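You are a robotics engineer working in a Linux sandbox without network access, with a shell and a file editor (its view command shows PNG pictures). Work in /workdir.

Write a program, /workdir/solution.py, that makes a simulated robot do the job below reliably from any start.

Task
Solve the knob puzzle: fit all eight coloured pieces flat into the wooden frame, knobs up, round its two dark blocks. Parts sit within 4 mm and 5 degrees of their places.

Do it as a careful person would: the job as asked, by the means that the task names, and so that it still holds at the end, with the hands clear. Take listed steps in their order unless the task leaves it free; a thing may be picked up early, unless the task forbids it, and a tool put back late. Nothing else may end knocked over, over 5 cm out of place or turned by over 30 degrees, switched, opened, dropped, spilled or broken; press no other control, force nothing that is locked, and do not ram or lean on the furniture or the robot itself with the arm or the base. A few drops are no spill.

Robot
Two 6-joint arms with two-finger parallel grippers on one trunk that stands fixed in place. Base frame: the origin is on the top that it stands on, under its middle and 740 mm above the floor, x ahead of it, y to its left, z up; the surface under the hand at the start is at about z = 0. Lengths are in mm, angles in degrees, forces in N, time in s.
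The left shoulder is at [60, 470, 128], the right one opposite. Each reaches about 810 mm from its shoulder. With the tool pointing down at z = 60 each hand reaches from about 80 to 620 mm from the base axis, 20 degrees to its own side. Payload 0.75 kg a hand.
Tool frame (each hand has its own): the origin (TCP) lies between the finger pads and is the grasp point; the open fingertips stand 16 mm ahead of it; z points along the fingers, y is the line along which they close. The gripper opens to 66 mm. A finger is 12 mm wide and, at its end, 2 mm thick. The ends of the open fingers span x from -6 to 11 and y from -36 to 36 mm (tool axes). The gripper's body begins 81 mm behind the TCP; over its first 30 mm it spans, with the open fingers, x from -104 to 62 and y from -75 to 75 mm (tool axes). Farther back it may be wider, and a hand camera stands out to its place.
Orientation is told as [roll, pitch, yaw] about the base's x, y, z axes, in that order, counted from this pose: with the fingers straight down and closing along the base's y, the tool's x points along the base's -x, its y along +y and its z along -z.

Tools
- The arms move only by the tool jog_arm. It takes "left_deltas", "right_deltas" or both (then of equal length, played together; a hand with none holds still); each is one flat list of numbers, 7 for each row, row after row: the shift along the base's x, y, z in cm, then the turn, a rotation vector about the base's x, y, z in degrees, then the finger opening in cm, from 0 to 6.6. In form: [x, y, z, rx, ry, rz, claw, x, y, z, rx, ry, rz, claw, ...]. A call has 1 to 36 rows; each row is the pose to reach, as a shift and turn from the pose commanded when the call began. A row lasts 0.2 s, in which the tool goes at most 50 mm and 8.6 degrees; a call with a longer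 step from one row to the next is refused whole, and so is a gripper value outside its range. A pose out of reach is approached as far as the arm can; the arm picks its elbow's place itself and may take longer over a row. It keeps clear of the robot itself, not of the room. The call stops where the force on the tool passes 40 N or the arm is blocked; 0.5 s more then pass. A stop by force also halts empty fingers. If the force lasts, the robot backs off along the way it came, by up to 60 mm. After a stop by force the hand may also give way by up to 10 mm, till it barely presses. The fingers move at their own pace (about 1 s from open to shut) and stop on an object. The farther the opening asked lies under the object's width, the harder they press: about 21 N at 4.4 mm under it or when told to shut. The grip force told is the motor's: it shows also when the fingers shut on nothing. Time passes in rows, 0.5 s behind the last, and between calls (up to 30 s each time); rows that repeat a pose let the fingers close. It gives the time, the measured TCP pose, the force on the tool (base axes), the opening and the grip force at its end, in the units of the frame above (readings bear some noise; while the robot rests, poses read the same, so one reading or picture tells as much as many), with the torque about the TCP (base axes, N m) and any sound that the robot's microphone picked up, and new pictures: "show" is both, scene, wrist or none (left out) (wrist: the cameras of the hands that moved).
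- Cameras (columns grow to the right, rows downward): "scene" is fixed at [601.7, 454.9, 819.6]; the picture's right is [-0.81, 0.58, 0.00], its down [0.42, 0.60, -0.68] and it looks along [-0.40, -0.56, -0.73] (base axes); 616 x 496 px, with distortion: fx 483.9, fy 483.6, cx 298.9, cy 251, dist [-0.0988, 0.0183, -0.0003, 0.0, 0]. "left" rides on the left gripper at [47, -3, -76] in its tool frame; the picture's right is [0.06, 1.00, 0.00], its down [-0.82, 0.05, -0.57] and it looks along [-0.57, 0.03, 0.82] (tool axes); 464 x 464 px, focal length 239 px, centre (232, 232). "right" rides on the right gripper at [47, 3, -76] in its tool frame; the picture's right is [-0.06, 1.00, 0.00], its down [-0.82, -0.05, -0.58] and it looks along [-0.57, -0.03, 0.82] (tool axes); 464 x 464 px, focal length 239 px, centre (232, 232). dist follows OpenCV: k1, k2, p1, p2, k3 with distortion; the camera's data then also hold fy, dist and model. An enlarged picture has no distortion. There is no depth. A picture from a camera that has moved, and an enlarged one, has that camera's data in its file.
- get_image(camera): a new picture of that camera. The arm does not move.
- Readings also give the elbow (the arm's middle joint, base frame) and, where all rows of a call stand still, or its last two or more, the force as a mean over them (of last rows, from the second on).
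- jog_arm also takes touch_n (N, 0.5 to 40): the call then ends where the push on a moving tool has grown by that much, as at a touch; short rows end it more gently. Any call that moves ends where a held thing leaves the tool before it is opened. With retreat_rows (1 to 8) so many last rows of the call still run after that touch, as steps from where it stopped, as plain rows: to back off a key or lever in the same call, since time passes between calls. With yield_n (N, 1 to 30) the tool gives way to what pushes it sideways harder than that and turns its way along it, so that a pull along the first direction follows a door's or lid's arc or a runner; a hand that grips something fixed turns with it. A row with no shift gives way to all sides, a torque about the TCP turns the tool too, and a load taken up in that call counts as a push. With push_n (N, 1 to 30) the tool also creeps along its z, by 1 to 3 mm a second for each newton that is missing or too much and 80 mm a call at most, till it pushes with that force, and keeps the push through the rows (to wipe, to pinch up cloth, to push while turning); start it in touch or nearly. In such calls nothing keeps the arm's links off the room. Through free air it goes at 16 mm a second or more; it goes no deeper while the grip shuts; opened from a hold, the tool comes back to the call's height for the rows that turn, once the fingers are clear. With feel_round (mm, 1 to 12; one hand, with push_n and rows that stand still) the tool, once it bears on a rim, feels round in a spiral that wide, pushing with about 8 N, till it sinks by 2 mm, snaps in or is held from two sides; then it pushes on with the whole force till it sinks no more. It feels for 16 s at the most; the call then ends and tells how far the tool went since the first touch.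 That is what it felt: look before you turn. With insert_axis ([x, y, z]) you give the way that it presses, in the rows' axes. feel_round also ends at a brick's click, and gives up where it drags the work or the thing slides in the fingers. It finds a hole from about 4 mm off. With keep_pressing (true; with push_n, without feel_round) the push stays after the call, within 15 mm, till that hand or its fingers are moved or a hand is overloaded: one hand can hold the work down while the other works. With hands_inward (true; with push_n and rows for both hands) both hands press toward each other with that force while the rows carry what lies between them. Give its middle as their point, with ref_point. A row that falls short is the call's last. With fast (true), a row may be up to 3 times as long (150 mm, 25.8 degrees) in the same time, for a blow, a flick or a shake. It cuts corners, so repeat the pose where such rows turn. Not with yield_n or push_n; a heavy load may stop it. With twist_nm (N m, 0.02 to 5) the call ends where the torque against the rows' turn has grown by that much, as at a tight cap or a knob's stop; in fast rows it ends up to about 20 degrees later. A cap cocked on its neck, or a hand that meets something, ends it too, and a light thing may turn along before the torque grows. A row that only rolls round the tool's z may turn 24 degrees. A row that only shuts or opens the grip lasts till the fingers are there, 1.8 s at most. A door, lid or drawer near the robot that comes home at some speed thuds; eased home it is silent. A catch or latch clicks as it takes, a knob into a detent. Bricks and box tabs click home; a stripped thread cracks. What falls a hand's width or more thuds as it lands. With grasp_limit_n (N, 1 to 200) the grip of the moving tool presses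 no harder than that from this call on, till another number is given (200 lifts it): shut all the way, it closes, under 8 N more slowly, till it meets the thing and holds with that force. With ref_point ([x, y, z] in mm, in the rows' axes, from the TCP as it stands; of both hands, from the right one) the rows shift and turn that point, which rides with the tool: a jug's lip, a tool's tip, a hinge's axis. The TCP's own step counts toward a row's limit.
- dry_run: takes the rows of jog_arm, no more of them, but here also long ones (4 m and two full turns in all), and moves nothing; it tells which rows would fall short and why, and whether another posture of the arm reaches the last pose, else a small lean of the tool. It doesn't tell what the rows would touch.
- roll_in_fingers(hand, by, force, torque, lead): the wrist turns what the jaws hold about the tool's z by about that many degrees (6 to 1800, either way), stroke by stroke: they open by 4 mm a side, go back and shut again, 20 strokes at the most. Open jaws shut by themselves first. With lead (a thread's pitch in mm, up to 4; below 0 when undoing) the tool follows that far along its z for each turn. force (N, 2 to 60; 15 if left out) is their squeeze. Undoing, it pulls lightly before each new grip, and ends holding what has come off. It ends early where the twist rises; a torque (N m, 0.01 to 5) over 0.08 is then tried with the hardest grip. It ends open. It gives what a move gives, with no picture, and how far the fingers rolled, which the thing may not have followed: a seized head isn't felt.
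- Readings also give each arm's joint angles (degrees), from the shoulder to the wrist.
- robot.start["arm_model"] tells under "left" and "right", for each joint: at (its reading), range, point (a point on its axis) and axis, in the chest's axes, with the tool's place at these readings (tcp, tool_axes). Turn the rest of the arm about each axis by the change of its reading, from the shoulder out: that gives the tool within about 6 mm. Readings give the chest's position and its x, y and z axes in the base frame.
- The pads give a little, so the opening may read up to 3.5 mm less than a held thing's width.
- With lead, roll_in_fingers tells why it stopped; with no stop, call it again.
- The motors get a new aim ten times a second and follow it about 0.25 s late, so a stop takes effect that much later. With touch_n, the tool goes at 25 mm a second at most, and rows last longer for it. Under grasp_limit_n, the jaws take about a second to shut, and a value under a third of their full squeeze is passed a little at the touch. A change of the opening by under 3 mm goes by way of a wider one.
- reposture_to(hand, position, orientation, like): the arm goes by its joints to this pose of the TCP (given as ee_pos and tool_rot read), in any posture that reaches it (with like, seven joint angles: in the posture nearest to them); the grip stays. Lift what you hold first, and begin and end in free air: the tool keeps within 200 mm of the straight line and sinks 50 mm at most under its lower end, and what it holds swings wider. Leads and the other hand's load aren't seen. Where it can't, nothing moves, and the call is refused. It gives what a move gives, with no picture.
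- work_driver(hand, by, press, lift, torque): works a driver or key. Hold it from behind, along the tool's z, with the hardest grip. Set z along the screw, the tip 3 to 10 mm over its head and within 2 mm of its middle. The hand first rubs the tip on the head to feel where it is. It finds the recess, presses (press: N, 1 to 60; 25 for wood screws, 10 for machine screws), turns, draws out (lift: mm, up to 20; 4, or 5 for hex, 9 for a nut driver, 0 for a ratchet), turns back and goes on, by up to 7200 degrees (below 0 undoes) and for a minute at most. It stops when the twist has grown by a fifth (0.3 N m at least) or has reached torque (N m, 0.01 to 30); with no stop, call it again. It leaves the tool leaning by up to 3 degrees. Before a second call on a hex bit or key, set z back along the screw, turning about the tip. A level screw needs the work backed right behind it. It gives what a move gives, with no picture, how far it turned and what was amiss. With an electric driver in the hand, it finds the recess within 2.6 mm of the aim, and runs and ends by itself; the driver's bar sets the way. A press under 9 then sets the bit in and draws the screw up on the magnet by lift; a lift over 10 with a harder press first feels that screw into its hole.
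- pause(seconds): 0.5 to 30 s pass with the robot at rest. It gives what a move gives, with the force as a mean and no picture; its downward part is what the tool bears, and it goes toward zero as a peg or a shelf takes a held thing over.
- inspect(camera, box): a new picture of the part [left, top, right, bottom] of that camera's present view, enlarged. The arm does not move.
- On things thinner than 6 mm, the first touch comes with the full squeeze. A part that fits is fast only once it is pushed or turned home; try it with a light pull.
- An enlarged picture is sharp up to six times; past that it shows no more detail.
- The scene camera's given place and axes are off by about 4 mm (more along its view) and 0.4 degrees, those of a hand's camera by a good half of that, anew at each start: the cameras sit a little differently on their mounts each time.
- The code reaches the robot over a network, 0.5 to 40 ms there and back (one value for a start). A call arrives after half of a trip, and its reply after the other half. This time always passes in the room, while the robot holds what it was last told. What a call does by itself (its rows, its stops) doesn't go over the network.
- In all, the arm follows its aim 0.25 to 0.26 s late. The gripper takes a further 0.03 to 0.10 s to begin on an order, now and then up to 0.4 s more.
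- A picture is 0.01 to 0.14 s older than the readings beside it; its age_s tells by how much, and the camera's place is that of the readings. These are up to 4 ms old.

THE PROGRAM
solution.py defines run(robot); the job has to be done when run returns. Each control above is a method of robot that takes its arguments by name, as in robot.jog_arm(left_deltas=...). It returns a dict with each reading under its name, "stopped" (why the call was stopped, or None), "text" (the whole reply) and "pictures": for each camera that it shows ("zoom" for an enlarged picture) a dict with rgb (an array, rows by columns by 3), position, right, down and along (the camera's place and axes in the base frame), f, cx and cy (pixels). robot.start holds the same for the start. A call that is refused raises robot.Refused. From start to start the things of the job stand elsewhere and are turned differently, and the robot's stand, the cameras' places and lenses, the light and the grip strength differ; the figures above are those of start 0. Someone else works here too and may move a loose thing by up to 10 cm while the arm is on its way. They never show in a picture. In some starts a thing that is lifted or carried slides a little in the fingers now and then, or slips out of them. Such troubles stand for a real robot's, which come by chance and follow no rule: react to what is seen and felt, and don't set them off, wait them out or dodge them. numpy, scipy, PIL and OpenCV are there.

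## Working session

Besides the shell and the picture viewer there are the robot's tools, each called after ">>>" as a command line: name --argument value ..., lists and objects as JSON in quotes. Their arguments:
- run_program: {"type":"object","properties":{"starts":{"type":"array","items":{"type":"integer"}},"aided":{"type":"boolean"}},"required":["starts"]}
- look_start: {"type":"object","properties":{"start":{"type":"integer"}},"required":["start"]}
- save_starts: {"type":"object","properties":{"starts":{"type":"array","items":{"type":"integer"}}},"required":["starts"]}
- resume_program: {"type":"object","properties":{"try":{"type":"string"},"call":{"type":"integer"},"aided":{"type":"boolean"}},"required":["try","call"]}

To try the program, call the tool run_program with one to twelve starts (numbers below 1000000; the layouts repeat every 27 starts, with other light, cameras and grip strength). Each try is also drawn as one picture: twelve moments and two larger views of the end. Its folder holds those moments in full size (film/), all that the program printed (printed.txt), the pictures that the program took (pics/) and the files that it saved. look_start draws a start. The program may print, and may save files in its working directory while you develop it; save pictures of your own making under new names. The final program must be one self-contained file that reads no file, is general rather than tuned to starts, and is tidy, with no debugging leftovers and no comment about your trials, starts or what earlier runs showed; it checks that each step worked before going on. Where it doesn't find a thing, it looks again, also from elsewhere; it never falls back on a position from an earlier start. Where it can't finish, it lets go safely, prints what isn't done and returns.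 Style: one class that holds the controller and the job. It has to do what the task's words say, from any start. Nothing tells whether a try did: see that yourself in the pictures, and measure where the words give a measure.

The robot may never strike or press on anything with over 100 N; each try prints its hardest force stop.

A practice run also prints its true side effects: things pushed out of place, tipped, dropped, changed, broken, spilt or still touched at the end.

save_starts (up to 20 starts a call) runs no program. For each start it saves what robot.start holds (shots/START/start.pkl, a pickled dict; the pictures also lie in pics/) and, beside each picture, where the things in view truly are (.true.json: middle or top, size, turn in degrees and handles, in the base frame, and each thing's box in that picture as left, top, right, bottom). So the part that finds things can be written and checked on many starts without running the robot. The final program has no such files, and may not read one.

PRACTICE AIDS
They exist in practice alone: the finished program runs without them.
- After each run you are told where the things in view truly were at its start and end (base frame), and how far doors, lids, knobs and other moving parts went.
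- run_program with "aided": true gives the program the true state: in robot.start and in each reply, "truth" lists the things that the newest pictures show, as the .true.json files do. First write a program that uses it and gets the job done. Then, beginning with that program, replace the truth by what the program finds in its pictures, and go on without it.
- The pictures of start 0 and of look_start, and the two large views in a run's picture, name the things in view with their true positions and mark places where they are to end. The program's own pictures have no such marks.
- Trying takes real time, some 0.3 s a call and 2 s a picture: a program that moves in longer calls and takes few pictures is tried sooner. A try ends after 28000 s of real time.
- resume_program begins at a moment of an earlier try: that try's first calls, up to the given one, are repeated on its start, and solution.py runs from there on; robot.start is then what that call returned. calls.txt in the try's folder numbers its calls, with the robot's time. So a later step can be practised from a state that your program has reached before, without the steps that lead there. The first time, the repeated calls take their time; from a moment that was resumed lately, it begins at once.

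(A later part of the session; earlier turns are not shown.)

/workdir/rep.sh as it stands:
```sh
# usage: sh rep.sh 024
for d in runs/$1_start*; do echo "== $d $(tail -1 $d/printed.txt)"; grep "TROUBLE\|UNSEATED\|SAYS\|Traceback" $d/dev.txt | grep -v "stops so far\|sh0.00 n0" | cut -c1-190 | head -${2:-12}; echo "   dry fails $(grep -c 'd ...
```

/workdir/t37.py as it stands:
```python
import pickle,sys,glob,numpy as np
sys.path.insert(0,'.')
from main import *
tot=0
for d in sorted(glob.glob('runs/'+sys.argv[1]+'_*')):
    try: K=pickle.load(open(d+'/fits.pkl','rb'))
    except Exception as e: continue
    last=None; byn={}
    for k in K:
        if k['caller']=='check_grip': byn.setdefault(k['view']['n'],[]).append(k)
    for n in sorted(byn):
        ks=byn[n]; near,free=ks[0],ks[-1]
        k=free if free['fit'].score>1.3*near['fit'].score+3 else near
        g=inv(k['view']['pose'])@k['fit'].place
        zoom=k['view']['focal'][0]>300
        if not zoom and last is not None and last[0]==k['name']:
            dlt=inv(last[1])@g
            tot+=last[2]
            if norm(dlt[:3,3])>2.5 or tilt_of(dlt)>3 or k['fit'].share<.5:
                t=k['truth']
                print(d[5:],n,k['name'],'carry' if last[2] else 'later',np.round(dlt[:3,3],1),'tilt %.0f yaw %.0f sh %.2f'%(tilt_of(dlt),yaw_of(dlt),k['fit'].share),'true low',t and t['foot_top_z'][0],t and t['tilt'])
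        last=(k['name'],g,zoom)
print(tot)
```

>>> run_program --starts '[216,221,41,254,255,257,260,266,270,284]' --aided true

```text
start 216: the program ran to its end; ended at 1095 s after 745 calls; force stops 0; side effects: none; picture: runs/037_start216/film.png
truly, at the start (base frame, mm): wooden puzzle frame middle [273.0, -183.0, 9.0], turned 104.0 degrees; red puzzle piece middle [471.0, 20.0, 16.0], turned -92.0 degrees; blue puzzle piece middle [495.0, -422.0, 16.0], turned -67.0 degrees; yellow puzzle piece middle [368.0, -401.0, 16.0], turned -13.0 degrees; green puzzle piece middle [232.0, 118.0, 16.0], turned -21.0 degrees; orange puzzle piece middle [106.0, -352.0, 16.0], turned 16.0 degrees; pink puzzle piece middle [556.0, -97.0, 16.0], turned 57.0 degrees; purple puzzle piece middle [530.0, -284.0, 16.0], turned 131.0 degrees; white puzzle piece middle [248.0, -2.0, 16.0], turned 16.0 degrees; brown capacitor middle [361.0, 211.0, 29.0], turned -90.0 degrees; green terminal block middle [413.0, 213.0, 20.0], turned -90.0 degrees; yellow fuse middle [361.0, 247.0, 19.0], turned -90.0 degrees; green terminal block middle [413.0, 255.0, 20.0], turned -90.0 degrees; pink parts holder middle [385.0, 255.0, 8.0], turned -90.0 degrees; blue fuse middle [361.0, 275.0, 19.0], turned -90.0 degrees; red fuse middle [361.0, 303.0, 19.0], turned -90.0 degrees
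truly, at the end (base frame, mm): wooden puzzle frame middle [274.0, -182.0, 9.0], turned 104.0 degrees; red puzzle piece middle [304.0, -133.0, 26.0], turned 104.0 degrees; blue puzzle piece middle [252.0, -177.0, 26.0], turned 103.0 degrees; yellow puzzle piece middle [232.0, -140.0, 26.0], turned 104.0 degrees; green puzzle piece middle [320.0, -201.0, 26.0], turned 104.0 degrees; orange puzzle piece middle [249.0, -208.0, 26.0], turned 104.0 degrees; pink puzzle piece middle [274.0, -140.0, 26.0], turned 104.0 degrees; purple puzzle piece middle [267.0, -234.0, 26.0], turned 104.0 degrees; white puzzle piece middle [289.0, -199.0, 26.0], turned 104.0 degrees; red fuse middle [361.0, 303.0, 19.0], turned -90.0 degrees; blue fuse middle [361.0, 275.0, 19.0], turned -90.0 degrees; yellow fuse middle [361.0, 247.0, 19.0], turned -90.0 degrees; green terminal block middle [413.0, 297.0, 20.0], turned -90.0 degrees; brown capacitor middle [361.0, 211.0, 29.0], turned -90.0 degrees; pink parts holder middle [385.0, 255.0, 8.0], turned -90.0 degrees; green terminal block middle [413.0, 255.0, 20.0], turned -90.0 degrees
All eight pieces are seated.
seated 8 calls 745

start 221: the program ran to its end; ended at 854 s after 642 calls; force stops 0; side effects: none; picture: runs/037_start221/film.png
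truly, at the start (base frame, mm): wooden puzzle frame middle [292.0, -188.0, 9.0], turned 5.0 degrees; red puzzle piece middle [390.0, 23.0, 16.0], turned -15.0 degrees; blue puzzle piece middle [485.0, -346.0, 16.0], turned -6.0 degrees; yellow puzzle piece middle [424.0, -454.0, 16.0], turned -152.0 degrees; green puzzle piece middle [223.0, 147.0, 16.0], turned 135.0 degrees; orange puzzle piece middle [131.0, -330.0, 16.0], turned 1.0 degrees; pink puzzle piece middle [506.0, -43.0, 16.0], turned -177.0 degrees; purple puzzle piece middle [241.0, -360.0, 16.0], turned -97.0 degrees; white puzzle piece middle [197.0, 32.0, 16.0], turned 99.0 degrees; brown capacitor middle [311.0, 211.0, 29.0], turned -90.0 degrees; green terminal block middle [363.0, 213.0, 20.0], turned -90.0 degrees; yellow fuse middle [311.0, 247.0, 19.0], turned -90.0 degrees; green terminal block middle [363.0, 255.0, 20.0], turned -90.0 degrees; pink parts holder middle [335.0, 255.0, 8.0], turned -90.0 degrees; blue fuse middle [311.0, 275.0, 19.0], turned -90.0 degrees; red fuse middle [311.0, 303.0, 19.0], turned -90.0 degrees
truly, at the end (base frame, mm): wooden puzzle frame middle [293.0, -188.0, 9.0], turned 6.0 degrees; red puzzle piece middle [337.0, -223.0, 26.0], turned 6.0 degrees; blue puzzle piece middle [300.0, -167.0, 26.0], turned 6.0 degrees; yellow puzzle piece middle [340.0, -152.0, 26.0], turned 6.0 degrees; green puzzle piece middle [267.0, -230.0, 26.0], turned 6.0 degrees; orange puzzle piece middle [270.0, -159.0, 26.0], turned 6.0 degrees; pink puzzle piece middle [334.0, -194.0, 26.0], turned 6.0 degrees; purple puzzle piece middle [241.0, -172.0, 26.0], turned 5.0 degrees; white puzzle piece middle [274.0, -200.0, 26.0], turned 5.0 degrees; red fuse middle [311.0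, 303.0, 19.0], turned -90.0 degrees; blue fuse middle [311.0, 275.0, 19.0], turned -90.0 degrees; green terminal block middle [363.0, 297.0, 20.0], turned -90.0 degrees; yellow fuse middle [311.0, 247.0, 19.0], turned -90.0 degrees; brown capacitor middle [311.0, 211.0, 29.0], turned -90.0 degrees; green terminal block middle [363.0, 255.0, 20.0], turned -90.0 degrees; pink parts holder middle [335.0, 255.0, 8.0], turned -90.0 degrees
All eight pieces are seated.
seated 8 calls 642

start 41: the program ran to its end; ended at 2171 s after 1370 calls; force stops 0; side effects: none; picture: runs/037_start41/film.png
truly, at the start (base frame, mm): wooden puzzle frame middle [403.0, -288.0, 9.0], turned -36.0 degrees; red puzzle piece middle [359.0, -35.0, 16.0], turned -88.0 degrees; blue puzzle piece middle [80.0, -279.0, 16.0], turned 88.0 degrees; yellow puzzle piece middle [328.0, -610.0, 16.0], turned 10.0 degrees; green puzzle piece middle [179.0, -137.0, 16.0], turned -110.0 degrees; orange puzzle piece middle [236.0, -523.0, 16.0], turned 157.0 degrees; pink puzzle piece middle [136.0, 16.0, 16.0], turned -161.0 degrees; purple puzzle piece middle [144.0, -581.0, 16.0], turned -3.0 degrees; white puzzle piece middle [235.0, 6.0, 16.0], turned -39.0 degrees; brown capacitor middle [261.0, 111.0, 29.0], turned -90.0 degrees; green terminal block middle [313.0, 113.0, 20.0], turned -90.0 degrees; yellow fuse middle [261.0, 147.0, 19.0], turned -90.0 degrees; green terminal block middle [313.0, 155.0, 20.0], turned -90.0 degrees; pink parts holder middle [285.0, 155.0, 8.0], turned -90.0 degrees; blue fuse middle [261.0, 175.0, 19.0], turned -90.0 degrees; green terminal block middle [313.0, 197.0, 20.0], turned -90.0 degrees
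truly, at the end (base frame, mm): wooden puzzle frame middle [403.0, -288.0, 9.0], turned -36.0 degrees; red puzzle piece middle [412.0, -344.0, 26.0], turned -36.0 degrees; blue puzzle piece middle [424.0, -278.0, 26.0], turned -37.0 degrees; yellow puzzle piece middle [462.0, -293.0, 26.0], turned -36.0 degrees; green puzzle piece middle [355.0, -302.0, 26.0], turned -35.0 degrees; orange puzzle piece middle [406.0, -252.0, 26.0], turned -36.0 degrees; pink puzzle piece middle [430.0, -319.0, 26.0], turned -36.0 degrees; purple puzzle piece middle [144.0, -581.0, 16.0], turned -3.0 degrees; white puzzle piece middle [382.0, -284.0, 26.0], turned -37.0 degrees; red fuse middle [261.0, 203.0, 19.0], turned -90.0 degrees; green terminal block middle [313.0, 197.0, 20.0], turned -90.0 degrees; purple stepper driver middle [315.0, 549.0, 12.0], turned -180.0 degrees; black relay middle [235.0, 580.0, 18.0], turned -96.0 degrees; blue fuse middle [261.0, 175.0, 19.0], turned -90.0 degrees; control board leaflet middle [514.0, 390.0, 133.0], turned -90.0 degrees; yellow fuse middle [261.0, 147.0, 19.0], turned -90.0 degrees
Not done: seating purple.
seated 7 calls 1370

start 254: the program ran to its end; ended at 1098 s after 806 calls; force stops 0; side effects: none; picture: runs/037_start254/film.png
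truly, at the start (base frame, mm): wooden puzzle frame middle [533.0, -236.0, 9.0], turned 93.0 degrees; red puzzle piece middle [497.0, 4.0, 16.0], turned 131.0 degrees; blue puzzle piece middle [470.0, -435.0, 16.0], turned -168.0 degrees; yellow puzzle piece middle [293.0, -40.0, 16.0], turned 178.0 degrees; green puzzle piece middle [607.0, 18.0, 16.0], turned -173.0 degrees; orange puzzle piece middle [240.0, -314.0, 16.0], turned 108.0 degrees; pink puzzle piece middle [116.0, 6.0, 16.0], turned 5.0 degrees; purple puzzle piece middle [371.0, -236.0, 16.0], turned -27.0 degrees; white puzzle piece middle [412.0, 118.0, 16.0], turned -57.0 degrees; brown capacitor middle [361.0, 211.0, 29.0], turned -90.0 degrees; green terminal block middle [413.0, 213.0, 20.0], turned -90.0 degrees; yellow fuse middle [361.0, 247.0, 19.0], turned -90.0 degrees; green terminal block middle [413.0, 255.0, 20.0], turned -90.0 degrees; pink parts holder middle [385.0, 255.0, 8.0], turned -90.0 degrees; blue fuse middle [361.0, 275.0, 19.0], turned -90.0 degrees; red fuse middle [361.0, 303.0, 19.0], turned -90.0 degrees
truly, at the end (base frame, mm): wooden puzzle frame middle [533.0, -236.0, 9.0], turned 93.0 degrees; red puzzle piece middle [572.0, -194.0, 26.0], turned 93.0 degrees; blue puzzle piece middle [513.0, -227.0, 26.0], turned 93.0 degrees; yellow puzzle piece middle [501.0, -188.0, 26.0], turned 93.0 degrees; green puzzle piece middle [575.0, -263.0, 26.0], turned 93.0 degrees; orange puzzle piece middle [504.0, -256.0, 26.0], turned 92.0 degrees; pink puzzle piece middle [542.0, -195.0, 26.0], turned 92.0 degrees; purple puzzle piece middle [515.0, -287.0, 26.0], turned 93.0 degrees; white puzzle piece middle [543.0, -255.0, 26.0], turned 93.0 degrees; red fuse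 middle [361.0, 303.0, 19.0], turned -90.0 degrees; blue fuse middle [361.0, 275.0, 19.0], turned -90.0 degrees; yellow fuse middle [361.0, 247.0, 19.0], turned -90.0 degrees; brown capacitor middle [361.0, 211.0, 29.0], turned -90.0 degrees; pink parts holder middle [385.0, 255.0, 8.0], turned -90.0 degrees; green terminal block middle [413.0, 255.0, 20.0], turned -90.0 degrees; green terminal block middle [413.0, 213.0, 20.0], turned -90.0 degrees
All eight pieces are seated.
seated 8 calls 806

start 255: the program ran to its end; ended at 756 s after 556 calls; force stops 0; side effects: none; picture: runs/037_start255/film.png
truly, at the start (base frame, mm): wooden puzzle frame middle [334.0, -268.0, 9.0], turned 19.0 degrees; red puzzle piece middle [324.0, 40.0, 16.0], turned 143.0 degrees; blue puzzle piece middle [511.0, -308.0, 16.0], turned 126.0 degrees; yellow puzzle piece middle [227.0, -437.0, 16.0], turned -165.0 degrees; green puzzle piece middle [626.0, -94.0, 16.0], turned -99.0 degrees; orange puzzle piece middle [121.0, -289.0, 16.0], turned -115.0 degrees; pink puzzle piece middle [416.0, -11.0, 16.0], turned -31.0 degrees; purple puzzle piece middle [443.0, -436.0, 16.0], turned -36.0 degrees; white puzzle piece middle [497.0, -176.0, 16.0], turned -53.0 degrees; control board leaflet middle [614.0, 490.0, 133.0], turned -90.0 degrees; red fuse middle [361.0, 303.0, 19.0], turned -90.0 degrees; green terminal block middle [413.0, 297.0, 20.0], turned -90.0 degrees; purple stepper driver middle [415.0, 649.0, 12.0], turned -180.0 degrees; blue fuse middle [361.0, 275.0, 19.0], turned -90.0 degrees; green terminal block middle [413.0, 255.0, 20.0], turned -90.0 degrees; black relay middle [335.0, 680.0, 18.0], turned -96.0 degrees
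truly, at the end (base frame, mm): wooden puzzle frame middle [335.0, -268.0, 9.0], turned 19.0 degrees; red puzzle piece middle [386.0, -292.0, 26.0], turned 19.0 degrees; blue puzzle piece middle [338.0, -244.0, 26.0], turned 19.0 degrees; yellow puzzle piece middle [373.0, -222.0, 26.0], turned 19.0 degrees; green puzzle piece middle [320.0, -315.0, 26.0], turned 19.0 degrees; orange puzzle piece middle [307.0, -245.0, 26.0], turned 19.0 degrees; pink puzzle piece middle [376.0, -263.0, 26.0], turned 18.0 degrees; purple puzzle piece middle [281.0, -265.0, 26.0], turned 18.0 degrees; white puzzle piece middle [319.0, -284.0, 26.0], turned 18.0 degrees; red fuse middle [361.0, 303.0, 19.0], turned -90.0 degrees; blue fuse middle [361.0, 275.0, 19.0], turned -90.0 degrees; yellow fuse middle [361.0, 247.0, 19.0], turned -90.0 degrees; green terminal block middle [413.0, 297.0, 20.0], turned -90.0 degrees; brown capacitor middle [361.0, 211.0, 29.0], turned -90.0 degrees; pink parts holder middle [385.0, 255.0, 8.0], turned -90.0 degrees; green terminal block middle [413.0, 255.0, 20.0], turned -90.0 degrees
All eight pieces are seated.
seated 8 calls 556

start 257: the program ran to its end; ended at 844 s after 659 calls; force stops 0; side effects: none; picture: runs/037_start257/film.png
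truly, at the start (base frame, mm): wooden puzzle frame middle [402.0, -288.0, 9.0], turned -36.0 degrees; red puzzle piece middle [359.0, -35.0, 16.0], turned -89.0 degrees; blue puzzle piece middle [80.0, -279.0, 16.0], turned 88.0 degrees; yellow puzzle piece middle [328.0, -610.0, 16.0], turned 10.0 degrees; green puzzle piece middle [179.0, -137.0, 16.0], turned -110.0 degrees; orange puzzle piece middle [236.0, -523.0, 16.0], turned 157.0 degrees; pink puzzle piece middle [136.0, 16.0, 16.0], turned -161.0 degrees; purple puzzle piece middle [144.0, -581.0, 16.0], turned -3.0 degrees; white puzzle piece middle [235.0, 6.0, 16.0], turned -39.0 degrees; control board leaflet middle [514.0, 390.0, 133.0], turned -90.0 degrees; purple stepper driver middle [315.0, 549.0, 12.0], turned -180.0 degrees; purple stepper driver middle [315.0, 607.0, 12.0], turned 95.0 degrees; purple stepper driver middle [315.0, 665.0, 12.0], turned -86.0 degrees; green terminal block middle [313.0, 197.0, 20.0], turned -90.0 degrees; red fuse middle [261.0, 203.0, 19.0], turned -90.0 degrees; blue fuse middle [261.0, 175.0, 19.0], turned -90.0 degrees
truly, at the end (base frame, mm): wooden puzzle frame middle [403.0, -288.0, 9.0], turned -36.0 degrees; red puzzle piece middle [412.0, -344.0, 26.0], turned -36.0 degrees; blue puzzle piece middle [424.0, -277.0, 26.0], turned -36.0 degrees; yellow puzzle piece middle [462.0, -293.0, 26.0], turned -36.0 degrees; green puzzle piece middle [356.0, -302.0, 26.0], turned -36.0 degrees; orange puzzle piece middle [405.0, -251.0, 26.0], turned -36.0 degrees; pink puzzle piece middle [430.0, -319.0, 26.0], turned -36.0 degrees; purple puzzle piece middle [375.0, -242.0, 26.0], turned -36.0 degrees; white puzzle piece middle [382.0, -283.0, 26.0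], turned -36.0 degrees; red fuse middle [261.0, 203.0, 19.0], turned -90.0 degrees; green terminal block middle [313.0, 197.0, 20.0], turned -90.0 degrees; purple stepper driver middle [315.0, 549.0, 12.0], turned -180.0 degrees; blue fuse middle [261.0, 175.0, 19.0], turned -90.0 degrees; control board leaflet middle [514.0, 390.0, 133.0], turned -90.0 degrees; yellow fuse middle [261.0, 147.0, 19.0], turned -90.0 degrees; green terminal block middle [313.0, 155.0, 20.0], turned -90.0 degrees
All eight pieces are seated.
seated 8 calls 659

start 260: the program ran to its end; ended at 844 s after 602 calls; force stops 0; side effects: none; picture: runs/037_start260/film.png
truly, at the start (base frame, mm): wooden puzzle frame middle [267.0, -180.0, 9.0], turned 8.0 degrees; red puzzle piece middle [442.0, -210.0, 16.0], turned 47.0 degrees; blue puzzle piece middle [473.0, -339.0, 16.0], turned 130.0 degrees; yellow puzzle piece middle [261.0, -15.0, 16.0], turned -71.0 degrees; green puzzle piece middle [142.0, -17.0, 16.0], turned 63.0 degrees; orange puzzle piece middle [193.0, -409.0, 16.0], turned 1.0 degrees; pink puzzle piece middle [539.0, 75.0, 16.0], turned -126.0 degrees; purple puzzle piece middle [362.0, -509.0, 16.0], turned 18.0 degrees; white puzzle piece middle [361.0, 30.0, 16.0], turned 128.0 degrees; brown capacitor middle [361.0, 211.0, 29.0], turned -90.0 degrees; green terminal block middle [413.0, 213.0, 20.0], turned -90.0 degrees; yellow fuse middle [361.0, 247.0, 19.0], turned -90.0 degrees; green terminal block middle [413.0, 255.0, 20.0], turned -90.0 degrees; pink parts holder middle [385.0, 255.0, 8.0], turned -90.0 degrees; blue fuse middle [361.0, 275.0, 19.0], turned -90.0 degrees; red fuse middle [361.0, 303.0, 19.0], turned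 -90.0 degrees
truly, at the end (base frame, mm): wooden puzzle frame middle [267.0, -180.0, 9.0], turned 8.0 degrees; red puzzle piece middle [313.0, -213.0, 26.0], turned 9.0 degrees; blue puzzle piece middle [274.0, -158.0, 26.0], turned 8.0 degrees; yellow puzzle piece middle [313.0, -142.0, 26.0], turned 8.0 degrees; green puzzle piece middle [244.0, -224.0, 26.0], turned 8.0 degrees; orange puzzle piece middle [244.0, -152.0, 26.0], turned 8.0 degrees; pink puzzle piece middle [308.0, -183.0, 26.0], turned 9.0 degrees; purple puzzle piece middle [215.0, -167.0, 26.0], turned 8.0 degrees; white puzzle piece middle [249.0, -191.0, 26.0], turned 8.0 degrees; red fuse middle [361.0, 303.0, 19.0], turned -90.0 degrees; blue fuse middle [361.0, 275.0, 19.0], turned -90.0 degrees; yellow fuse middle [361.0, 247.0, 19.0], turned -90.0 degrees; green terminal block middle [413.0, 297.0, 20.0], turned -90.0 degrees; brown capacitor middle [361.0, 211.0, 29.0], turned -90.0 degrees; pink parts holder middle [385.0, 255.0, 8.0], turned -90.0 degrees; green terminal block middle [413.0, 255.0, 20.0], turned -90.0 degrees
All eight pieces are seated.
seated 8 calls 602

start 266: the program ran to its end; ended at 888 s after 767 calls; force stops 0; side effects: none; picture: runs/037_start266/film.png
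truly, at the start (base frame, mm): wooden puzzle frame middle [285.0, -198.0, 9.0], turned 171.0 degrees; red puzzle piece middle [405.0, 86.0, 16.0], turned -72.0 degrees; blue puzzle piece middle [121.0, -254.0, 16.0], turned -159.0 degrees; yellow puzzle piece middle [287.0, -371.0, 16.0], turned -5.0 degrees; green puzzle piece middle [165.0, -61.0, 16.0], turned -165.0 degrees; orange puzzle piece middle [224.0, -468.0, 16.0], turned 45.0 degrees; pink puzzle piece middle [169.0, 95.0, 16.0], turned -96.0 degrees; purple puzzle piece middle [417.0, -394.0, 16.0], turned 124.0 degrees; white puzzle piece middle [464.0, -131.0, 16.0], turned -104.0 degrees; brown capacitor middle [261.0, 211.0, 29.0], turned -90.0 degrees; green terminal block middle [313.0, 213.0, 20.0], turned -90.0 degrees; yellow fuse middle [261.0, 247.0, 19.0], turned -90.0 degrees; green terminal block middle [313.0, 255.0, 20.0], turned -90.0 degrees; pink parts holder middle [285.0, 255.0, 8.0], turned -90.0 degrees; blue fuse middle [261.0, 275.0, 19.0], turned -90.0 degrees; green terminal block middle [313.0, 297.0, 20.0], turned -90.0 degrees
truly, at the end (base frame, mm): wooden puzzle frame middle [286.0, -197.0, 9.0], turned 171.0 degrees; red puzzle piece middle [252.0, -152.0, 26.0], turned 171.0 degrees; blue puzzle piece middle [273.0, -215.0, 26.0], turned 171.0 degrees; yellow puzzle piece middle [232.0, -219.0, 26.0], turned 171.0 degrees; green puzzle piece middle [322.0, -162.0, 26.0], turned 171.0 degrees; orange puzzle piece middle [300.0, -230.0, 26.0], turned 171.0 degrees; pink puzzle piece middle [248.0, -181.0, 26.0], turned 171.0 degrees; purple puzzle piece middle [332.0, -225.0, 26.0], turned 172.0 degrees; white puzzle piece middle [307.0, -191.0, 26.0], turned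 172.0 degrees; red fuse middle [261.0, 303.0, 19.0], turned -90.0 degrees; blue fuse middle [261.0, 275.0, 19.0], turned -90.0 degrees; green terminal block middle [313.0, 297.0, 20.0], turned -90.0 degrees; yellow fuse middle [261.0, 247.0, 19.0], turned -90.0 degrees; green terminal block middle [313.0, 255.0, 20.0], turned -90.0 degrees; pink parts holder middle [285.0, 255.0, 8.0], turned -90.0 degrees; brown capacitor middle [261.0, 211.0, 29.0], turned -90.0 degrees
All eight pieces are seated.
seated 8 calls 767

start 270: the program ran to its end; ended at 752 s after 542 calls; force stops 0; side effects: none; picture: runs/037_start270/film.png
truly, at the start (base frame, mm): wooden puzzle frame middle [273.0, -183.0, 9.0], turned 104.0 degrees; red puzzle piece middle [471.0, 20.0, 16.0], turned -92.0 degrees; blue puzzle piece middle [495.0, -422.0, 16.0], turned -67.0 degrees; yellow puzzle piece middle [368.0, -401.0, 16.0], turned -13.0 degrees; green puzzle piece middle [232.0, 118.0, 16.0], turned -21.0 degrees; orange puzzle piece middle [106.0, -352.0, 16.0], turned 16.0 degrees; pink puzzle piece middle [556.0, -97.0, 16.0], turned 57.0 degrees; purple puzzle piece middle [530.0, -284.0, 16.0], turned 131.0 degrees; white puzzle piece middle [248.0, -2.0, 16.0], turned 16.0 degrees; brown capacitor middle [361.0, 211.0, 29.0], turned -90.0 degrees; green terminal block middle [413.0, 213.0, 20.0], turned -90.0 degrees; yellow fuse middle [361.0, 247.0, 19.0], turned -90.0 degrees; green terminal block middle [413.0, 255.0, 20.0], turned -90.0 degrees; pink parts holder middle [385.0, 255.0, 8.0], turned -90.0 degrees; blue fuse middle [361.0, 275.0, 19.0], turned -90.0 degrees; red fuse middle [361.0, 303.0, 19.0], turned -90.0 degrees
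truly, at the end (base frame, mm): wooden puzzle frame middle [273.0, -183.0, 9.0], turned 104.0 degrees; red puzzle piece middle [303.0, -133.0, 26.0], turned 104.0 degrees; blue puzzle piece middle [251.0, -177.0, 26.0], turned 103.0 degrees; yellow puzzle piece middle [232.0, -141.0, 26.0], turned 104.0 degrees; green puzzle piece middle [320.0, -201.0, 26.0], turned 104.0 degrees; orange puzzle piece middle [249.0, -209.0, 26.0], turned 104.0 degrees; pink puzzle piece middle [274.0, -141.0, 26.0], turned 104.0 degrees; purple puzzle piece middle [266.0, -236.0, 26.0], turned 104.0 degrees; white puzzle piece middle [288.0, -199.0, 26.0], turned 104.0 degrees; red fuse middle [361.0, 303.0, 19.0], turned -90.0 degrees; blue fuse middle [361.0, 275.0, 19.0], turned -90.0 degrees; yellow fuse middle [361.0, 247.0, 19.0], turned -90.0 degrees; green terminal block middle [413.0, 297.0, 20.0], turned -90.0 degrees; brown capacitor middle [361.0, 211.0, 29.0], turned -90.0 degrees; pink parts holder middle [385.0, 255.0, 8.0], turned -90.0 degrees; green terminal block middle [413.0, 255.0, 20.0], turned -90.0 degrees
All eight pieces are seated.
seated 8 calls 542

start 284: the program ran to its end; ended at 809 s after 588 calls; force stops 0; side effects: none; picture: runs/037_start284/film.png
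truly, at the start (base frame, mm): wooden puzzle frame middle [402.0, -288.0, 9.0], turned -36.0 degrees; red puzzle piece middle [359.0, -35.0, 16.0], turned -89.0 degrees; blue puzzle piece middle [80.0, -279.0, 16.0], turned 88.0 degrees; yellow puzzle piece middle [328.0, -610.0, 16.0], turned 10.0 degrees; green puzzle piece middle [179.0, -137.0, 16.0], turned -110.0 degrees; orange puzzle piece middle [236.0, -523.0, 16.0], turned 157.0 degrees; pink puzzle piece middle [136.0, 16.0, 16.0], turned -161.0 degrees; purple puzzle piece middle [144.0, -581.0, 16.0], turned -3.0 degrees; white puzzle piece middle [235.0, 6.0, 16.0], turned -39.0 degrees; control board leaflet middle [514.0, 390.0, 133.0], turned -90.0 degrees; purple stepper driver middle [315.0, 549.0, 12.0], turned -180.0 degrees; purple stepper driver middle [315.0, 607.0, 12.0], turned 95.0 degrees; purple stepper driver middle [315.0, 665.0, 12.0], turned -86.0 degrees; green terminal block middle [313.0, 197.0, 20.0], turned -90.0 degrees; red fuse middle [261.0, 203.0, 19.0], turned -90.0 degrees; blue fuse middle [261.0, 175.0, 19.0], turned -90.0 degrees
truly, at the end (base frame, mm): wooden puzzle frame middle [403.0, -288.0, 9.0], turned -36.0 degrees; red puzzle piece middle [412.0, -343.0, 26.0], turned -36.0 degrees; blue puzzle piece middle [423.0, -278.0, 26.0], turned -36.0 degrees; yellow puzzle piece middle [462.0, -293.0, 26.0], turned -36.0 degrees; green puzzle piece middle [356.0, -302.0, 26.0], turned -36.0 degrees; orange puzzle piece middle [405.0, -252.0, 26.0], turned -36.0 degrees; pink puzzle piece middle [430.0, -320.0, 26.0], turned -35.0 degrees; purple puzzle piece middle [375.0, -242.0, 26.0], turned -36.0 degrees; white puzzle piece middle [381.0, -284.0, 26.0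], turned -36.0 degrees; red fuse middle [261.0, 203.0, 19.0], turned -90.0 degrees; purple stepper driver middle [315.0, 549.0, 12.0], turned -180.0 degrees; blue fuse middle [261.0, 175.0, 19.0], turned -90.0 degrees; control board leaflet middle [514.0, 390.0, 133.0], turned -90.0 degrees; yellow fuse middle [261.0, 147.0, 19.0], turned -90.0 degrees; green terminal block middle [313.0, 155.0, 20.0], turned -90.0 degrees; pink parts holder middle [285.0, 155.0, 8.0], turned -90.0 degrees
All eight pieces are seated.
seated 8 calls 588
```

```bash
cd /workdir; cp main.py solution.py; sh rep.sh 037; sed -i "s#glob.glob('runs/02\[5-9\]_\*')+glob.glob('runs/03\[0-3\]_\*')#glob.glob('runs/'+sys.argv[1]+'_*')#" t37.py; python3 t37.py 037
```

```text
== runs/037_start216 seated 8 calls 745
 237 TROUBLE RuntimeError('the purple piece is not seen upright in the fingers')
 491 TROUBLE RuntimeError('the pink piece does not go in')
   dry fails 0, lowers 16, spots 2
== runs/037_start221 seated 8 calls 642
 121 TROUBLE RuntimeError('the blue piece was lost from sight')
   dry fails 0, lowers 10, spots 0
== runs/037_start254 seated 8 calls 806
  41 TROUBLE RuntimeError('the pink piece was lost from sight')
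  91 SAYS stopped in row 14 (right hand): the held thing left the tool; the commanded pose is now the measured one
  91 TROUBLE RuntimeError('the right arm was stopped: stopped in row 14 (right hand): the held thing left the tool; the commanded pose is now the measured one')
 331 TROUBLE RuntimeError('the frame is not where it was')
   dry fails 0, lowers 12, spots 3
== runs/037_start255 seated 8 calls 556
   dry fails 0, lowers 9, spots 0
== runs/037_start257 seated 8 calls 659
   dry fails 69, lowers 11, spots 1
== runs/037_start260 seated 8 calls 602
   dry fails 0, lowers 10, spots 2
== runs/037_start266 seated 8 calls 767
 141 TROUBLE RuntimeError('the yellow piece was lost from sight')
   dry fails 0, lowers 8, spots 0
== runs/037_start270 seated 8 calls 542
   dry fails 0, lowers 10, spots 0
== runs/037_start284 seated 8 calls 588
   dry fails 9, lowers 10, spots 1
== runs/037_start41 seated 7 calls 1370
 441 TROUBLE RuntimeError('the purple piece is out of reach')
 596 TROUBLE RuntimeError('the purple piece is out of reach')
 628 TROUBLE RuntimeError('the purple piece is out of reach')
 660 TROUBLE RuntimeError('the purple piece is out of reach')
 692 TROUBLE RuntimeError('the purple piece is out of reach')
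 724 TROUBLE RuntimeError('the purple piece is out of reach')
 756 TROUBLE RuntimeError('the purple piece is out of reach')
 826 TROUBLE RuntimeError('the right hand has no free route')
 857 TROUBLE RuntimeError('the purple piece is out of reach')
 889 TROUBLE RuntimeError('the purple piece is out of reach')
 921 TROUBLE RuntimeError('the purple piece is out of reach')
 975 TROUBLE RuntimeError('the purple piece is out of reach')
   dry fails 47, lowers 9, spots 0
037_start216 237 purple carry [-0.8  5.1 -7.3] tilt 11 yaw -5 sh 0.94 true low 44.0 16
037_start216 473 pink later [-0.3  0.2  1.8] tilt 3 yaw -1 sh 0.91 true low 20.0 0
037_start260 503 pink carry [ 0.1 -2.5 -3.5] tilt 7 yaw -4 sh 0.98 true low 60.0 6
037_start41 401 orange later [1.7 0.5 3.2] tilt 5 yaw -1 sh 1.00 true low 10.0 1
037_start41 404 orange later [-1.5 -0.5 -2. ] tilt 3 yaw 1 sh 0.93 true low 23.0 1
82
```

```bash
cd /workdir; cmp main.py solution.py && echo same; grep -E "purple|TROUBLE|OVERVIEW" runs/037_start41/dev.txt | grep -v "seat \|UNSEATED" | cut -c1-170 | head -60
```

```text
same
  17   locate scene purple [133.1 -568.9 0.2 y-2.9 t0.1] sh0.73 n59 sc40 TRUE[ 134.5 -570.5   -3. ] z0 t0
  33 OVERVIEW [400.9 -285.3 2.0 y-35.7 t0.0] [-1.7  0.9 -0. ] -1.8 [ 47.2   2.4 -76.2] {0: 644, 1: 694} seated 0 bias [0.02, 0.15, -0.12, 0.01, -0.03, 0.0] drag [-0.   0.
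 163 OVERVIEW [403.5 -289.7 1.3 y-35.6 t0.0] [-2.7  0.6 -0. ] -1.8 [ 47.1   2.4 -76.1] {0: 644, 1: 694} seated 1 bias [-0.02, -0.02, 0.05, 0.06, 0.02, -0.05] drag [-0.1 -
 227 OVERVIEW [401.4 -285.6 1.6 y-35.6 t0.0] [-1.7  1.  -0. ] -1.8 [ 47.1   2.4 -76. ] {0: 644, 1: 694} seated 2 bias [-0.01, 0.05, -0.03, 0.07, -0.06, -0.07] drag [-0.1 
 293 OVERVIEW [400.2 -284.0 0.9 y-35.7 t0.0] [-1.3  1.3 -0. ] -1.8 [ 47.1   2.4 -76.1] {0: 644, 1: 694} seated 3 bias [-0.06, -0.09, 0.05, -0.03, -0.07, -0.11] drag [ 0. 
 359 OVERVIEW [402.7 -286.3 1.6 y-35.5 t0.0] [-1.8  0.8 -0. ] -1.8 [ 47.1   2.4 -76.1] {0: 644, 1: 694} seated 4 bias [-0.11, -0.05, 0.3, 0.07, -0.16, -0.14] drag [-0.  -
 433 OVERVIEW [402.0 -285.4 1.5 y-35.6 t0.0] [-1.8  0.9 -0. ] -1.8 [ 47.1   2.4 -76.1] {0: 644, 1: 694} seated 5 bias [-0.01, -0.09, 0.1, 0.14, -0.09, -0.02] drag [ 0.  -
 435 PLAN purple right 192 lean -42 False 20.6 cpu6
 441   locate right purple [131.5 -565.4 -2.5 y-3.3 t1.1] sh0.95 n80 sc73 TRUE[ 134.5 -570.5   -3. ] z0 t0
 441 TROUBLE RuntimeError('the purple piece is out of reach')
 448   locate scene purple [133.1 -568.9 0.1 y-2.8 t0.1] sh0.69 n56 sc37 TRUE[ 134.5 -570.5   -3. ] z0 t0
 464 OVERVIEW [401.2 -285.5 1.7 y-35.7 t0.0] [-1.7  1.  -0. ] -1.8 [ 47.1   2.4 -76.1] {0: 644, 1: 694} seated 5 bias [-0.02, -0.1, 0.2, 0.04, -0.04, -0.03] drag [ 0.1 -0
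 525 OVERVIEW [403.3 -284.2 2.0 y-35.6 t0.0] [-1.4  0.4 -0. ] -1.8 [ 47.1   2.4 -76.1] {0: 644, 1: 694} seated 6 bias [-0.01, 0.09, -0.04, 0.08, 0.01, -0.08] drag [ 0.1 -
 586 OVERVIEW [402.2 -287.1 2.0 y-35.7 t0.0] [-2.1  1.  -0. ] -1.8 [ 47.1   2.4 -76.1] {0: 644, 1: 694} seated 7 bias [0.06, -0.04, 0.09, -0.06, 0.0, 0.02] drag [ 0.4 -0.
 596   FALLEN examine purple [129.4 -567.6 -2.0 y-2.5 t1.2] TRUE[ 134.5 -570.5   -3. ] z0 t0
 596 TROUBLE RuntimeError('the purple piece is out of reach')
 603   locate scene purple [133.1 -568.9 0.2 y-2.9 t0.1] sh0.72 n59 sc40 TRUE[ 134.5 -570.5   -3. ] z0 t0
 617 OVERVIEW [401.4 -285.4 1.8 y-35.6 t0.0] [-1.7  1.  -0. ] -1.8 [ 47.1   2.4 -76.1] {0: 644, 1: 694} seated 7 bias [-0.04, 0.13, -0.14, 0.01, 0.04, -0.03] drag [ 0.2 -
 628   FALLEN examine purple [130.3 -565.9 -1.3 y-2.1 t1.7] TRUE[ 134.5 -570.5   -3. ] z0 t0
 628 TROUBLE RuntimeError('the purple piece is out of reach')
 635   locate scene purple [133.1 -568.9 0.2 y-2.9 t0.1] sh0.72 n58 sc39 TRUE[ 134.5 -570.5   -3. ] z0 t0
 649 OVERVIEW [401.7 -285.2 1.7 y-35.7 t0.0] [-1.8  0.9 -0. ] -1.8 [ 47.1   2.4 -76.1] {0: 644, 1: 694} seated 7 bias [-0.03, -0.02, 0.03, -0.01, -0.03, -0.02] drag [ 0.2
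 660   FALLEN examine purple [131.1 -565.7 -0.9 y-2.6 t1.9] TRUE[ 134.5 -570.5   -3. ] z0 t0
 660 TROUBLE RuntimeError('the purple piece is out of reach')
 667   locate scene purple [133.1 -568.9 0.1 y-2.9 t0.1] sh0.69 n56 sc37 TRUE[ 134.5 -570.5   -3. ] z0 t0
 681 OVERVIEW [401.6 -284.9 1.8 y-35.6 t0.0] [-1.8  0.8 -0. ] -1.8 [ 47.1   2.4 -76.1] {0: 644, 1: 694} seated 7 bias [-0.07, 0.12, 0.02, 0.03, 0.01, 0.02] drag [ 0.1 -0.
 692   FALLEN examine purple [130.5 -566.6 -2.3 y-3.2 t0.9] TRUE[ 134.5 -570.5   -3. ] z0 t0
 692 TROUBLE RuntimeError('the purple piece is out of reach')
 699   locate scene purple [133.0 -568.9 0.2 y-2.8 t0.1] sh0.73 n60 sc41 TRUE[ 134.5 -570.5   -3. ] z0 t0
 713 OVERVIEW [401.6 -284.9 1.8 y-35.7 t0.0] [-1.7  0.9 -0. ] -1.8 [ 47.1   2.4 -76.1] {0: 644, 1: 694} seated 7 bias [0.01, 0.21, -0.11, -0.01, 0.03, 0.08] drag [ 0.  -0
 724   FALLEN examine purple [131.1 -565.7 -2.0 y-3.2 t2.0] TRUE[ 134.5 -570.5   -3. ] z0 t0
 724 TROUBLE RuntimeError('the purple piece is out of reach')
 731   locate scene purple [133.1 -568.9 0.2 y-2.8 t0.1] sh0.73 n59 sc40 TRUE[ 134.5 -570.5   -3. ] z0 t0
 745 OVERVIEW [401.6 -284.8 1.7 y-35.6 t0.0] [-1.7  0.9 -0. ] -1.8 [ 47.1   2.4 -76.1] {0: 644, 1: 694} seated 7 bias [-0.03, 0.22, -0.12, 0.02, 0.04, 0.04] drag [ 0.  -0
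 756   FALLEN examine purple [130.4 -566.6 -2.9 y-3.0 t1.2] TRUE[ 134.5 -570.5   -3. ] z0 t0
 756 TROUBLE RuntimeError('the purple piece is out of reach')
 763   locate scene purple [133.0 -568.9 0.2 y-2.8 t0.1] sh0.71 n58 sc39 TRUE[ 134.5 -570.5   -3. ] z0 t0
 777 OVERVIEW [401.4 -285.2 1.8 y-35.7 t0.0] [-1.7  1.  -0. ] -1.8 [ 47.1   2.4 -76.1] {0: 644, 1: 694} seated 7 bias [-0.04, 0.12, 0.02, 0.02, -0.1, -0.07] drag [-0.2 -0
 788   FALLEN examine purple [129.3 -566.6 -2.6 y-2.4 t3.4] TRUE[ 134.5 -570.5   -3. ] z0 t0
 789 PLAN purple right 108 lean 0 False 15.9 cpu7
 795   locate right purple [136.6 -570.6 -2.8 y-2.5 t0.1] sh0.83 n75 sc57 TRUE[ 134.5 -570.5   -3. ] z0 t0
 800 PLAN purple right 108 lean 0 False 17.5 cpu7
 805   locate right purple [136.6 -571.1 -3.3 y-2.7 t0.1] sh0.83 n75 sc57 TRUE[ 134.5 -570.5   -3. ] z0 t0
 811 PLAN purple right 12 lean 36 False 18.2 cpu7
 819   locate right purple [132.8 -565.6 -3.9 y-3.0 t1.1] sh0.93 n80 sc68 TRUE[ 134.5 -570.5   -3. ] z0 t0
 820 PLAN purple right 108 lean -8 False 21.2 cpu6
 826 TROUBLE RuntimeError('the right hand has no free route')
 832   locate scene purple [133.1 -568.9 0.2 y-2.8 t0.1] sh0.72 n58 sc39 TRUE[ 134.5 -570.5   -3. ] z0 t0
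 846 OVERVIEW [401.4 -285.1 1.6 y-35.6 t0.0] [-1.7  0.9 -0. ] -1.8 [ 47.1   2.4 -76.1] {0: 644, 1: 694} seated 7 bias [-0.03, 0.05, -0.04, 0.03, 0.05, 0.0] drag [-0.  -0.
 857   FALLEN examine purple [131.1 -566.1 -2.0 y-3.4 t1.4] TRUE[ 134.5 -570.5   -3. ] z0 t0
 857 TROUBLE RuntimeError('the purple piece is out of reach')
 864   locate scene purple [133.1 -568.9 0.2 y-2.8 t0.1] sh0.72 n58 sc38 TRUE[ 134.5 -570.5   -3. ] z0 t0
 878 OVERVIEW [401.5 -285.1 1.6 y-35.6 t0.0] [-1.7  0.9 -0. ] -1.8 [ 47.1   2.4 -76.1] {0: 644, 1: 694} seated 7 bias [-0.06, 0.22, -0.09, 0.03, 0.01, -0.11] drag [-0.3 -
 889   FALLEN examine purple [130.1 -566.6 -2.7 y-3.4 t1.4] TRUE[ 134.5 -570.5   -3. ] z0 t0
 889 TROUBLE RuntimeError('the purple piece is out of reach')
 896   locate scene purple [133.1 -568.9 0.2 y-2.8 t0.1] sh0.72 n58 sc38 TRUE[ 134.5 -570.5   -3. ] z0 t0
 910 OVERVIEW [401.4 -285.1 1.5 y-35.6 t0.0] [-1.7  0.9 -0. ] -1.8 [ 47.1   2.4 -76.1] {0: 644, 1: 694} seated 7 bias [-0.02, 0.35, -0.18, -0.02, 0.06, 0.0] drag [-0.1 -0
 921   FALLEN examine purple [130.6 -566.2 -2.4 y-3.1 t1.4] TRUE[ 134.5 -570.5   -3. ] z0 t0
 921 TROUBLE RuntimeError('the purple piece is out of reach')
 928   locate scene purple [133.1 -568.9 0.2 y-2.8 t0.1] sh0.73 n59 sc40 TRUE[ 134.5 -570.5   -3. ] z0 t0
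```

```bash
cd /workdir; for r in 037_start257 037_start284 026_start41 025_start14; do echo == $r; grep -E "purple" runs/$r/dev.txt | grep -v "seat \|UNSEATED" | cut -c1-170 | head -14; grep OVERVIEW runs/$r/dev.txt | tail -1 | cut -c1-140; done; grep "dry:" runs/037_start257/dev.txt | cut -c1-220 | sed -n '1p;20p;40p;69p'
```

```text
== 037_start257
  14   locate scene purple [133.1 -578.3 0.0 y-3.3 t0.1] sh0.89 n71 sc56 TRUE[ 134.5 -570.5   -3. ] z0 t0
 359 PLAN purple right 336 lean 0 False 16.1 cpu5
 365   locate right purple [137.6 -572.1 -1.3 y-3.6 t0.1] sh0.84 n80 sc64 TRUE[ 134.5 -570.5   -3. ] z0 t0
 367 PLAN purple right 144 lean -15 False 14.5 cpu5
 373   locate right purple [137.4 -570.2 -0.8 y-3.8 t0.8] sh0.97 n84 sc74 TRUE[ 134.5 -570.5   -3. ] z0 t0
 396 PLAN purple right 144 lean -15 False 16.0 cpu6
 401   locate right purple [137.4 -570.3 -0.8 y-3.8 t0.9] sh0.98 n85 sc77 TRUE[ 134.5 -570.5   -3. ] z0 t0
 423 PLAN purple right 336 lean 0 False 16.8 cpu5
 429   locate right purple [137.2 -572.1 -0.4 y-3.5 t0.0] sh0.88 n84 sc68 TRUE[ 134.5 -570.5   -3. ] z0 t0
 436 PLAN purple right 108 lean -15 False 18.4 cpu5
 441   locate right purple [137.5 -572.2 -1.3 y-3.7 t0.7] sh0.92 n77 sc61 TRUE[ 134.5 -570.5   -3. ] z0 t0
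 445     pick purple [137.1 -573.0 0.9 y-4.1 t0.3] sh0.95 n78 sc70 near 0.99 t0.7 TRUE[ 134.5 -570.5   -3. ] z0 t0
 448     pick purple [136.9 -573.0 1.0 y-4.3 t0.6] sh0.97 n71 sc66 near 0.96 t1.3 TRUE[ 134.5 -570.5   -3. ] z0 t0
 452     check_grip purple [137.9 -572.9 1.2 y-4.5 t0.7] sh0.96 n55 sc52 near 1.00 t1.1 TRUE[ 135.7 -570.3   -4. ] z0 t0
 656 OVERVIEW [402.4 -285.9 2.3 y-36.2 t0.0] [-2.1  0.7 -0. ] -1.6 [ 46.3   3.4 -74.5] {0: 650, 1: 706} seated 8 bias [-0.02, 0.15, -0.12, 0
== 037_start284
  14   locate scene purple [133.1 -586.6 0.0 y-3.4 t0.3] sh0.73 n59 sc41 TRUE[ 134.5 -570.5   -3. ] z0 t0
 347 PLAN purple right 144 lean -15 False 13.2 cpu6
 354   locate right purple [137.3 -570.1 -0.9 y-4.5 t3.7] sh0.98 n86 sc79 TRUE[ 134.5 -570.5   -3. ] z0 t0
 356 PLAN purple right 144 lean -15 False 14.0 cpu6
 361   locate right purple [137.5 -570.8 -0.5 y-4.0 t1.0] sh0.98 n86 sc77 TRUE[ 134.5 -570.5   -3. ] z0 t0
 370 PLAN purple right 144 lean -22 False 15.4 cpu6
 375   locate right purple [137.3 -570.1 -0.4 y-4.1 t0.9] sh0.98 n83 sc74 TRUE[ 134.5 -570.5   -3. ] z0 t0
 379     pick purple [137.0 -570.3 -0.3 y-4.4 t0.4] sh0.88 n67 sc56 near 1.04 t0.7 TRUE[ 134.5 -570.5   -3. ] z0 t0
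 382     pick purple [136.7 -570.7 -0.2 y-4.5 t0.4] sh0.85 n62 sc51 near 1.01 t0.8 TRUE[ 134.5 -570.5   -3. ] z0 t0
 386     check_grip purple [135.7 -571.9 0.1 y-4.4 t0.5] sh0.85 n55 sc44 near 1.03 t1.3 TRUE[ 133.5 -571.5   -3. ] z0 t1
 400   LOWER purple (-0.4 0.2 11.6 F0) (0.7 0.4 9.1 F0) (0.6 0.4 6.2 F-0) (-0.8 0.2 3.3 F-0) (0.6 0.6 0.3 F-0) (0.6 -0.2 -0.7 F-1) (1.0 -1.0 -0.8 F6) (0.7 -0.9 -1.1 F14)
 405 PLAN purple right 192 lean 0 True 0.7 cpu5
 411   locate right purple [338.3 -527.8 -0.7 y59.3 t0.1] sh0.95 n84 sc70 TRUE[ 338.3 -527.7   60. ] z0 t0
 415     pick purple [338.1 -527.9 1.2 y59.2 t0.1] sh1.00 n74 sc69 near 1.02 t1.0 TRUE[ 338.3 -527.7   60. ] z0 t0
 585 OVERVIEW [401.5 -286.2 2.1 y-36.1 t0.0] [-1.8  0.9 -0. ] -1.5 [ 46.8   4.7 -75.1] {0: 650, 1: 716} seated 8 bias [0.1, -0.0, 0.12, 0.03
== 026_start41
  16   locate scene purple [133.0 -568.9 0.2 y-2.8 t0.1] sh0.74 n61 sc41 TRUE[ 134.5 -570.5   -3. ] z0 t0
 418 PLAN purple right 108 lean -15 True 13.6 cpu5
 423   locate right purple [136.6 -570.8 -4.7 y-5.3 t0.6] sh0.88 n73 sc58 TRUE[ 134.5 -570.5   -3. ] z0 t0
 427     pick purple [137.3 -572.9 0.4 y-5.7 t0.2] sh0.99 n81 sc76 near 1.01 t0.6 TRUE[ 134.5 -570.5   -3. ] z0 t0
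 430     pick purple [137.1 -573.1 0.8 y-5.6 t0.8] sh0.97 n72 sc66 near 0.93 t2.1 TRUE[ 134.5 -570.5   -3. ] z0 t0
 434     check_grip purple [139.6 -572.6 0.9 y-6.6 t0.9] sh0.96 n54 sc51 near 1.00 t1.3 TRUE[ 137.7 -569.3   -4. ] z0 t0
 440     check_grip purple [363.3 -223.2 52.9 y-33.5 t15.6] sh0.31 n19 sc5 FREE 4.53 t15.6 TRUE[ 372.3 -228.1  -34. ] z39 t39
 440 TROUBLE RuntimeError('the purple piece is not seen in the fingers')
 451     check_grip purple [340.4 -496.1 57.5 y18.8 t0.3] sh0.14 n8 sc1 near 3.49 t5.8 TRUE[ 335.9 -497.7   23. ] z41 t39
 451 TROUBLE in recover RuntimeError('the purple piece is not seen in the fingers')
 468   LOWER purple (-0.1 -0.8 -1.3 F-0) (1.8 -0.9 -2.8 F0) (0.4 0.2 -5.2 F-1) (0.7 -1.5 -8.6 F-1) (0.4 -1.1 -13.1 F0) (0.8 -0.8 -15.2 F-0) (-0.8 -0.2 -18.2 F-2) (-0.4 -0
 478   locate scene purple None TRUE[ 350.4 -511.6   18. ] z0 t0
 479   locate scene purple None TRUE[ 350.4 -511.6   18. ] z0 t0
 480   locate scene purple None TRUE[ 350.4 -511.6   18. ] z0 t0
 773 OVERVIEW [399.7 -285.5 1.8 y-37.4 t0.0] [-1.6  0.9  0. ] 0.0 [ 47.2   2.3 -76.2] {0: 644, 1: 694} seated 8 bias [0.04, 0.22, 0.01, 0.03
== 025_start14
  16   locate scene purple [137.0 -580.5 0.1 y-3.2 t0.2] sh0.89 n73 sc59 TRUE[ 134.5 -570.5   -3. ] z0 t0
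 387 PLAN purple right 144 lean -15 True 11.2 cpu5
 394   locate right purple [138.0 -570.3 -0.8 y-3.5 t0.8] sh0.94 n83 sc74 TRUE[ 134.5 -570.5   -3. ] z0 t0
 455 PLAN purple right 324 lean 0 True 10.8 cpu5
 461   locate right purple [137.6 -572.1 -1.3 y-3.2 t0.0] sh0.91 n87 sc71 TRUE[ 134.5 -570.5   -3. ] z0 t0
 473 PLAN purple right 108 lean -15 True 12.6 cpu5
 478   locate right purple [137.3 -570.7 -4.4 y-3.7 t0.6] sh0.92 n73 sc62 TRUE[ 134.5 -570.5   -3. ] z0 t0
 539 PLAN purple right 336 lean 8 True 11.1 cpu5
 544   locate right purple [137.2 -570.5 -2.9 y-3.1 t0.2] sh0.92 n88 sc70 TRUE[ 134.5 -570.5   -3. ] z0 t0
 603 PLAN purple right 336 lean 22 True 11.0 cpu5
 608   locate right purple [137.3 -569.2 -5.6 y-4.0 t0.4] sh0.78 n75 sc51 TRUE[ 134.5 -570.5   -3. ] z0 t0
 633 PLAN purple right 108 lean -22 True 15.6 cpu5
 645   locate scene purple [137.0 -580.5 0.1 y-3.2 t0.2] sh0.90 n74 sc60 TRUE[ 134.5 -570.5   -3. ] z0 t0
 855 PLAN purple right 324 lean 0 True 11.0 cpu8
1769 OVERVIEW [402.7 -284.6 2.3 y-35.9 t0.0] [-1.4  0.8  0. ] -1.5 [ 45.8   1.8 -74.6] {0: 648, 1: 704} seated 8 bias [0.04, -0.23, 0.16, 0.
   dry: right hand would fall short: row 18 (row 18: the arm would meet the robot's body; short by 65.0 mm and 0.0 degrees; no clear posture reaches the last pose from here)
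   dry: right hand would fall short: row 2 (row 2: the arm would meet the robot's body; short by 24.0 mm and 0.0 degrees; no clear posture reaches the last pose from here; it does with the tool turned by [11.
   dry: right hand would fall short: row 11 (row 11: the arm would meet the robot's body; short by 75.0 mm and 0.0 degrees; no clear posture reaches the last pose from here)
   dry: right hand would fall short: row 2 (row 2: the arm would meet the robot's body; short by 72.0 mm and 0.0 degrees; no clear posture reaches the last pose from here)
```

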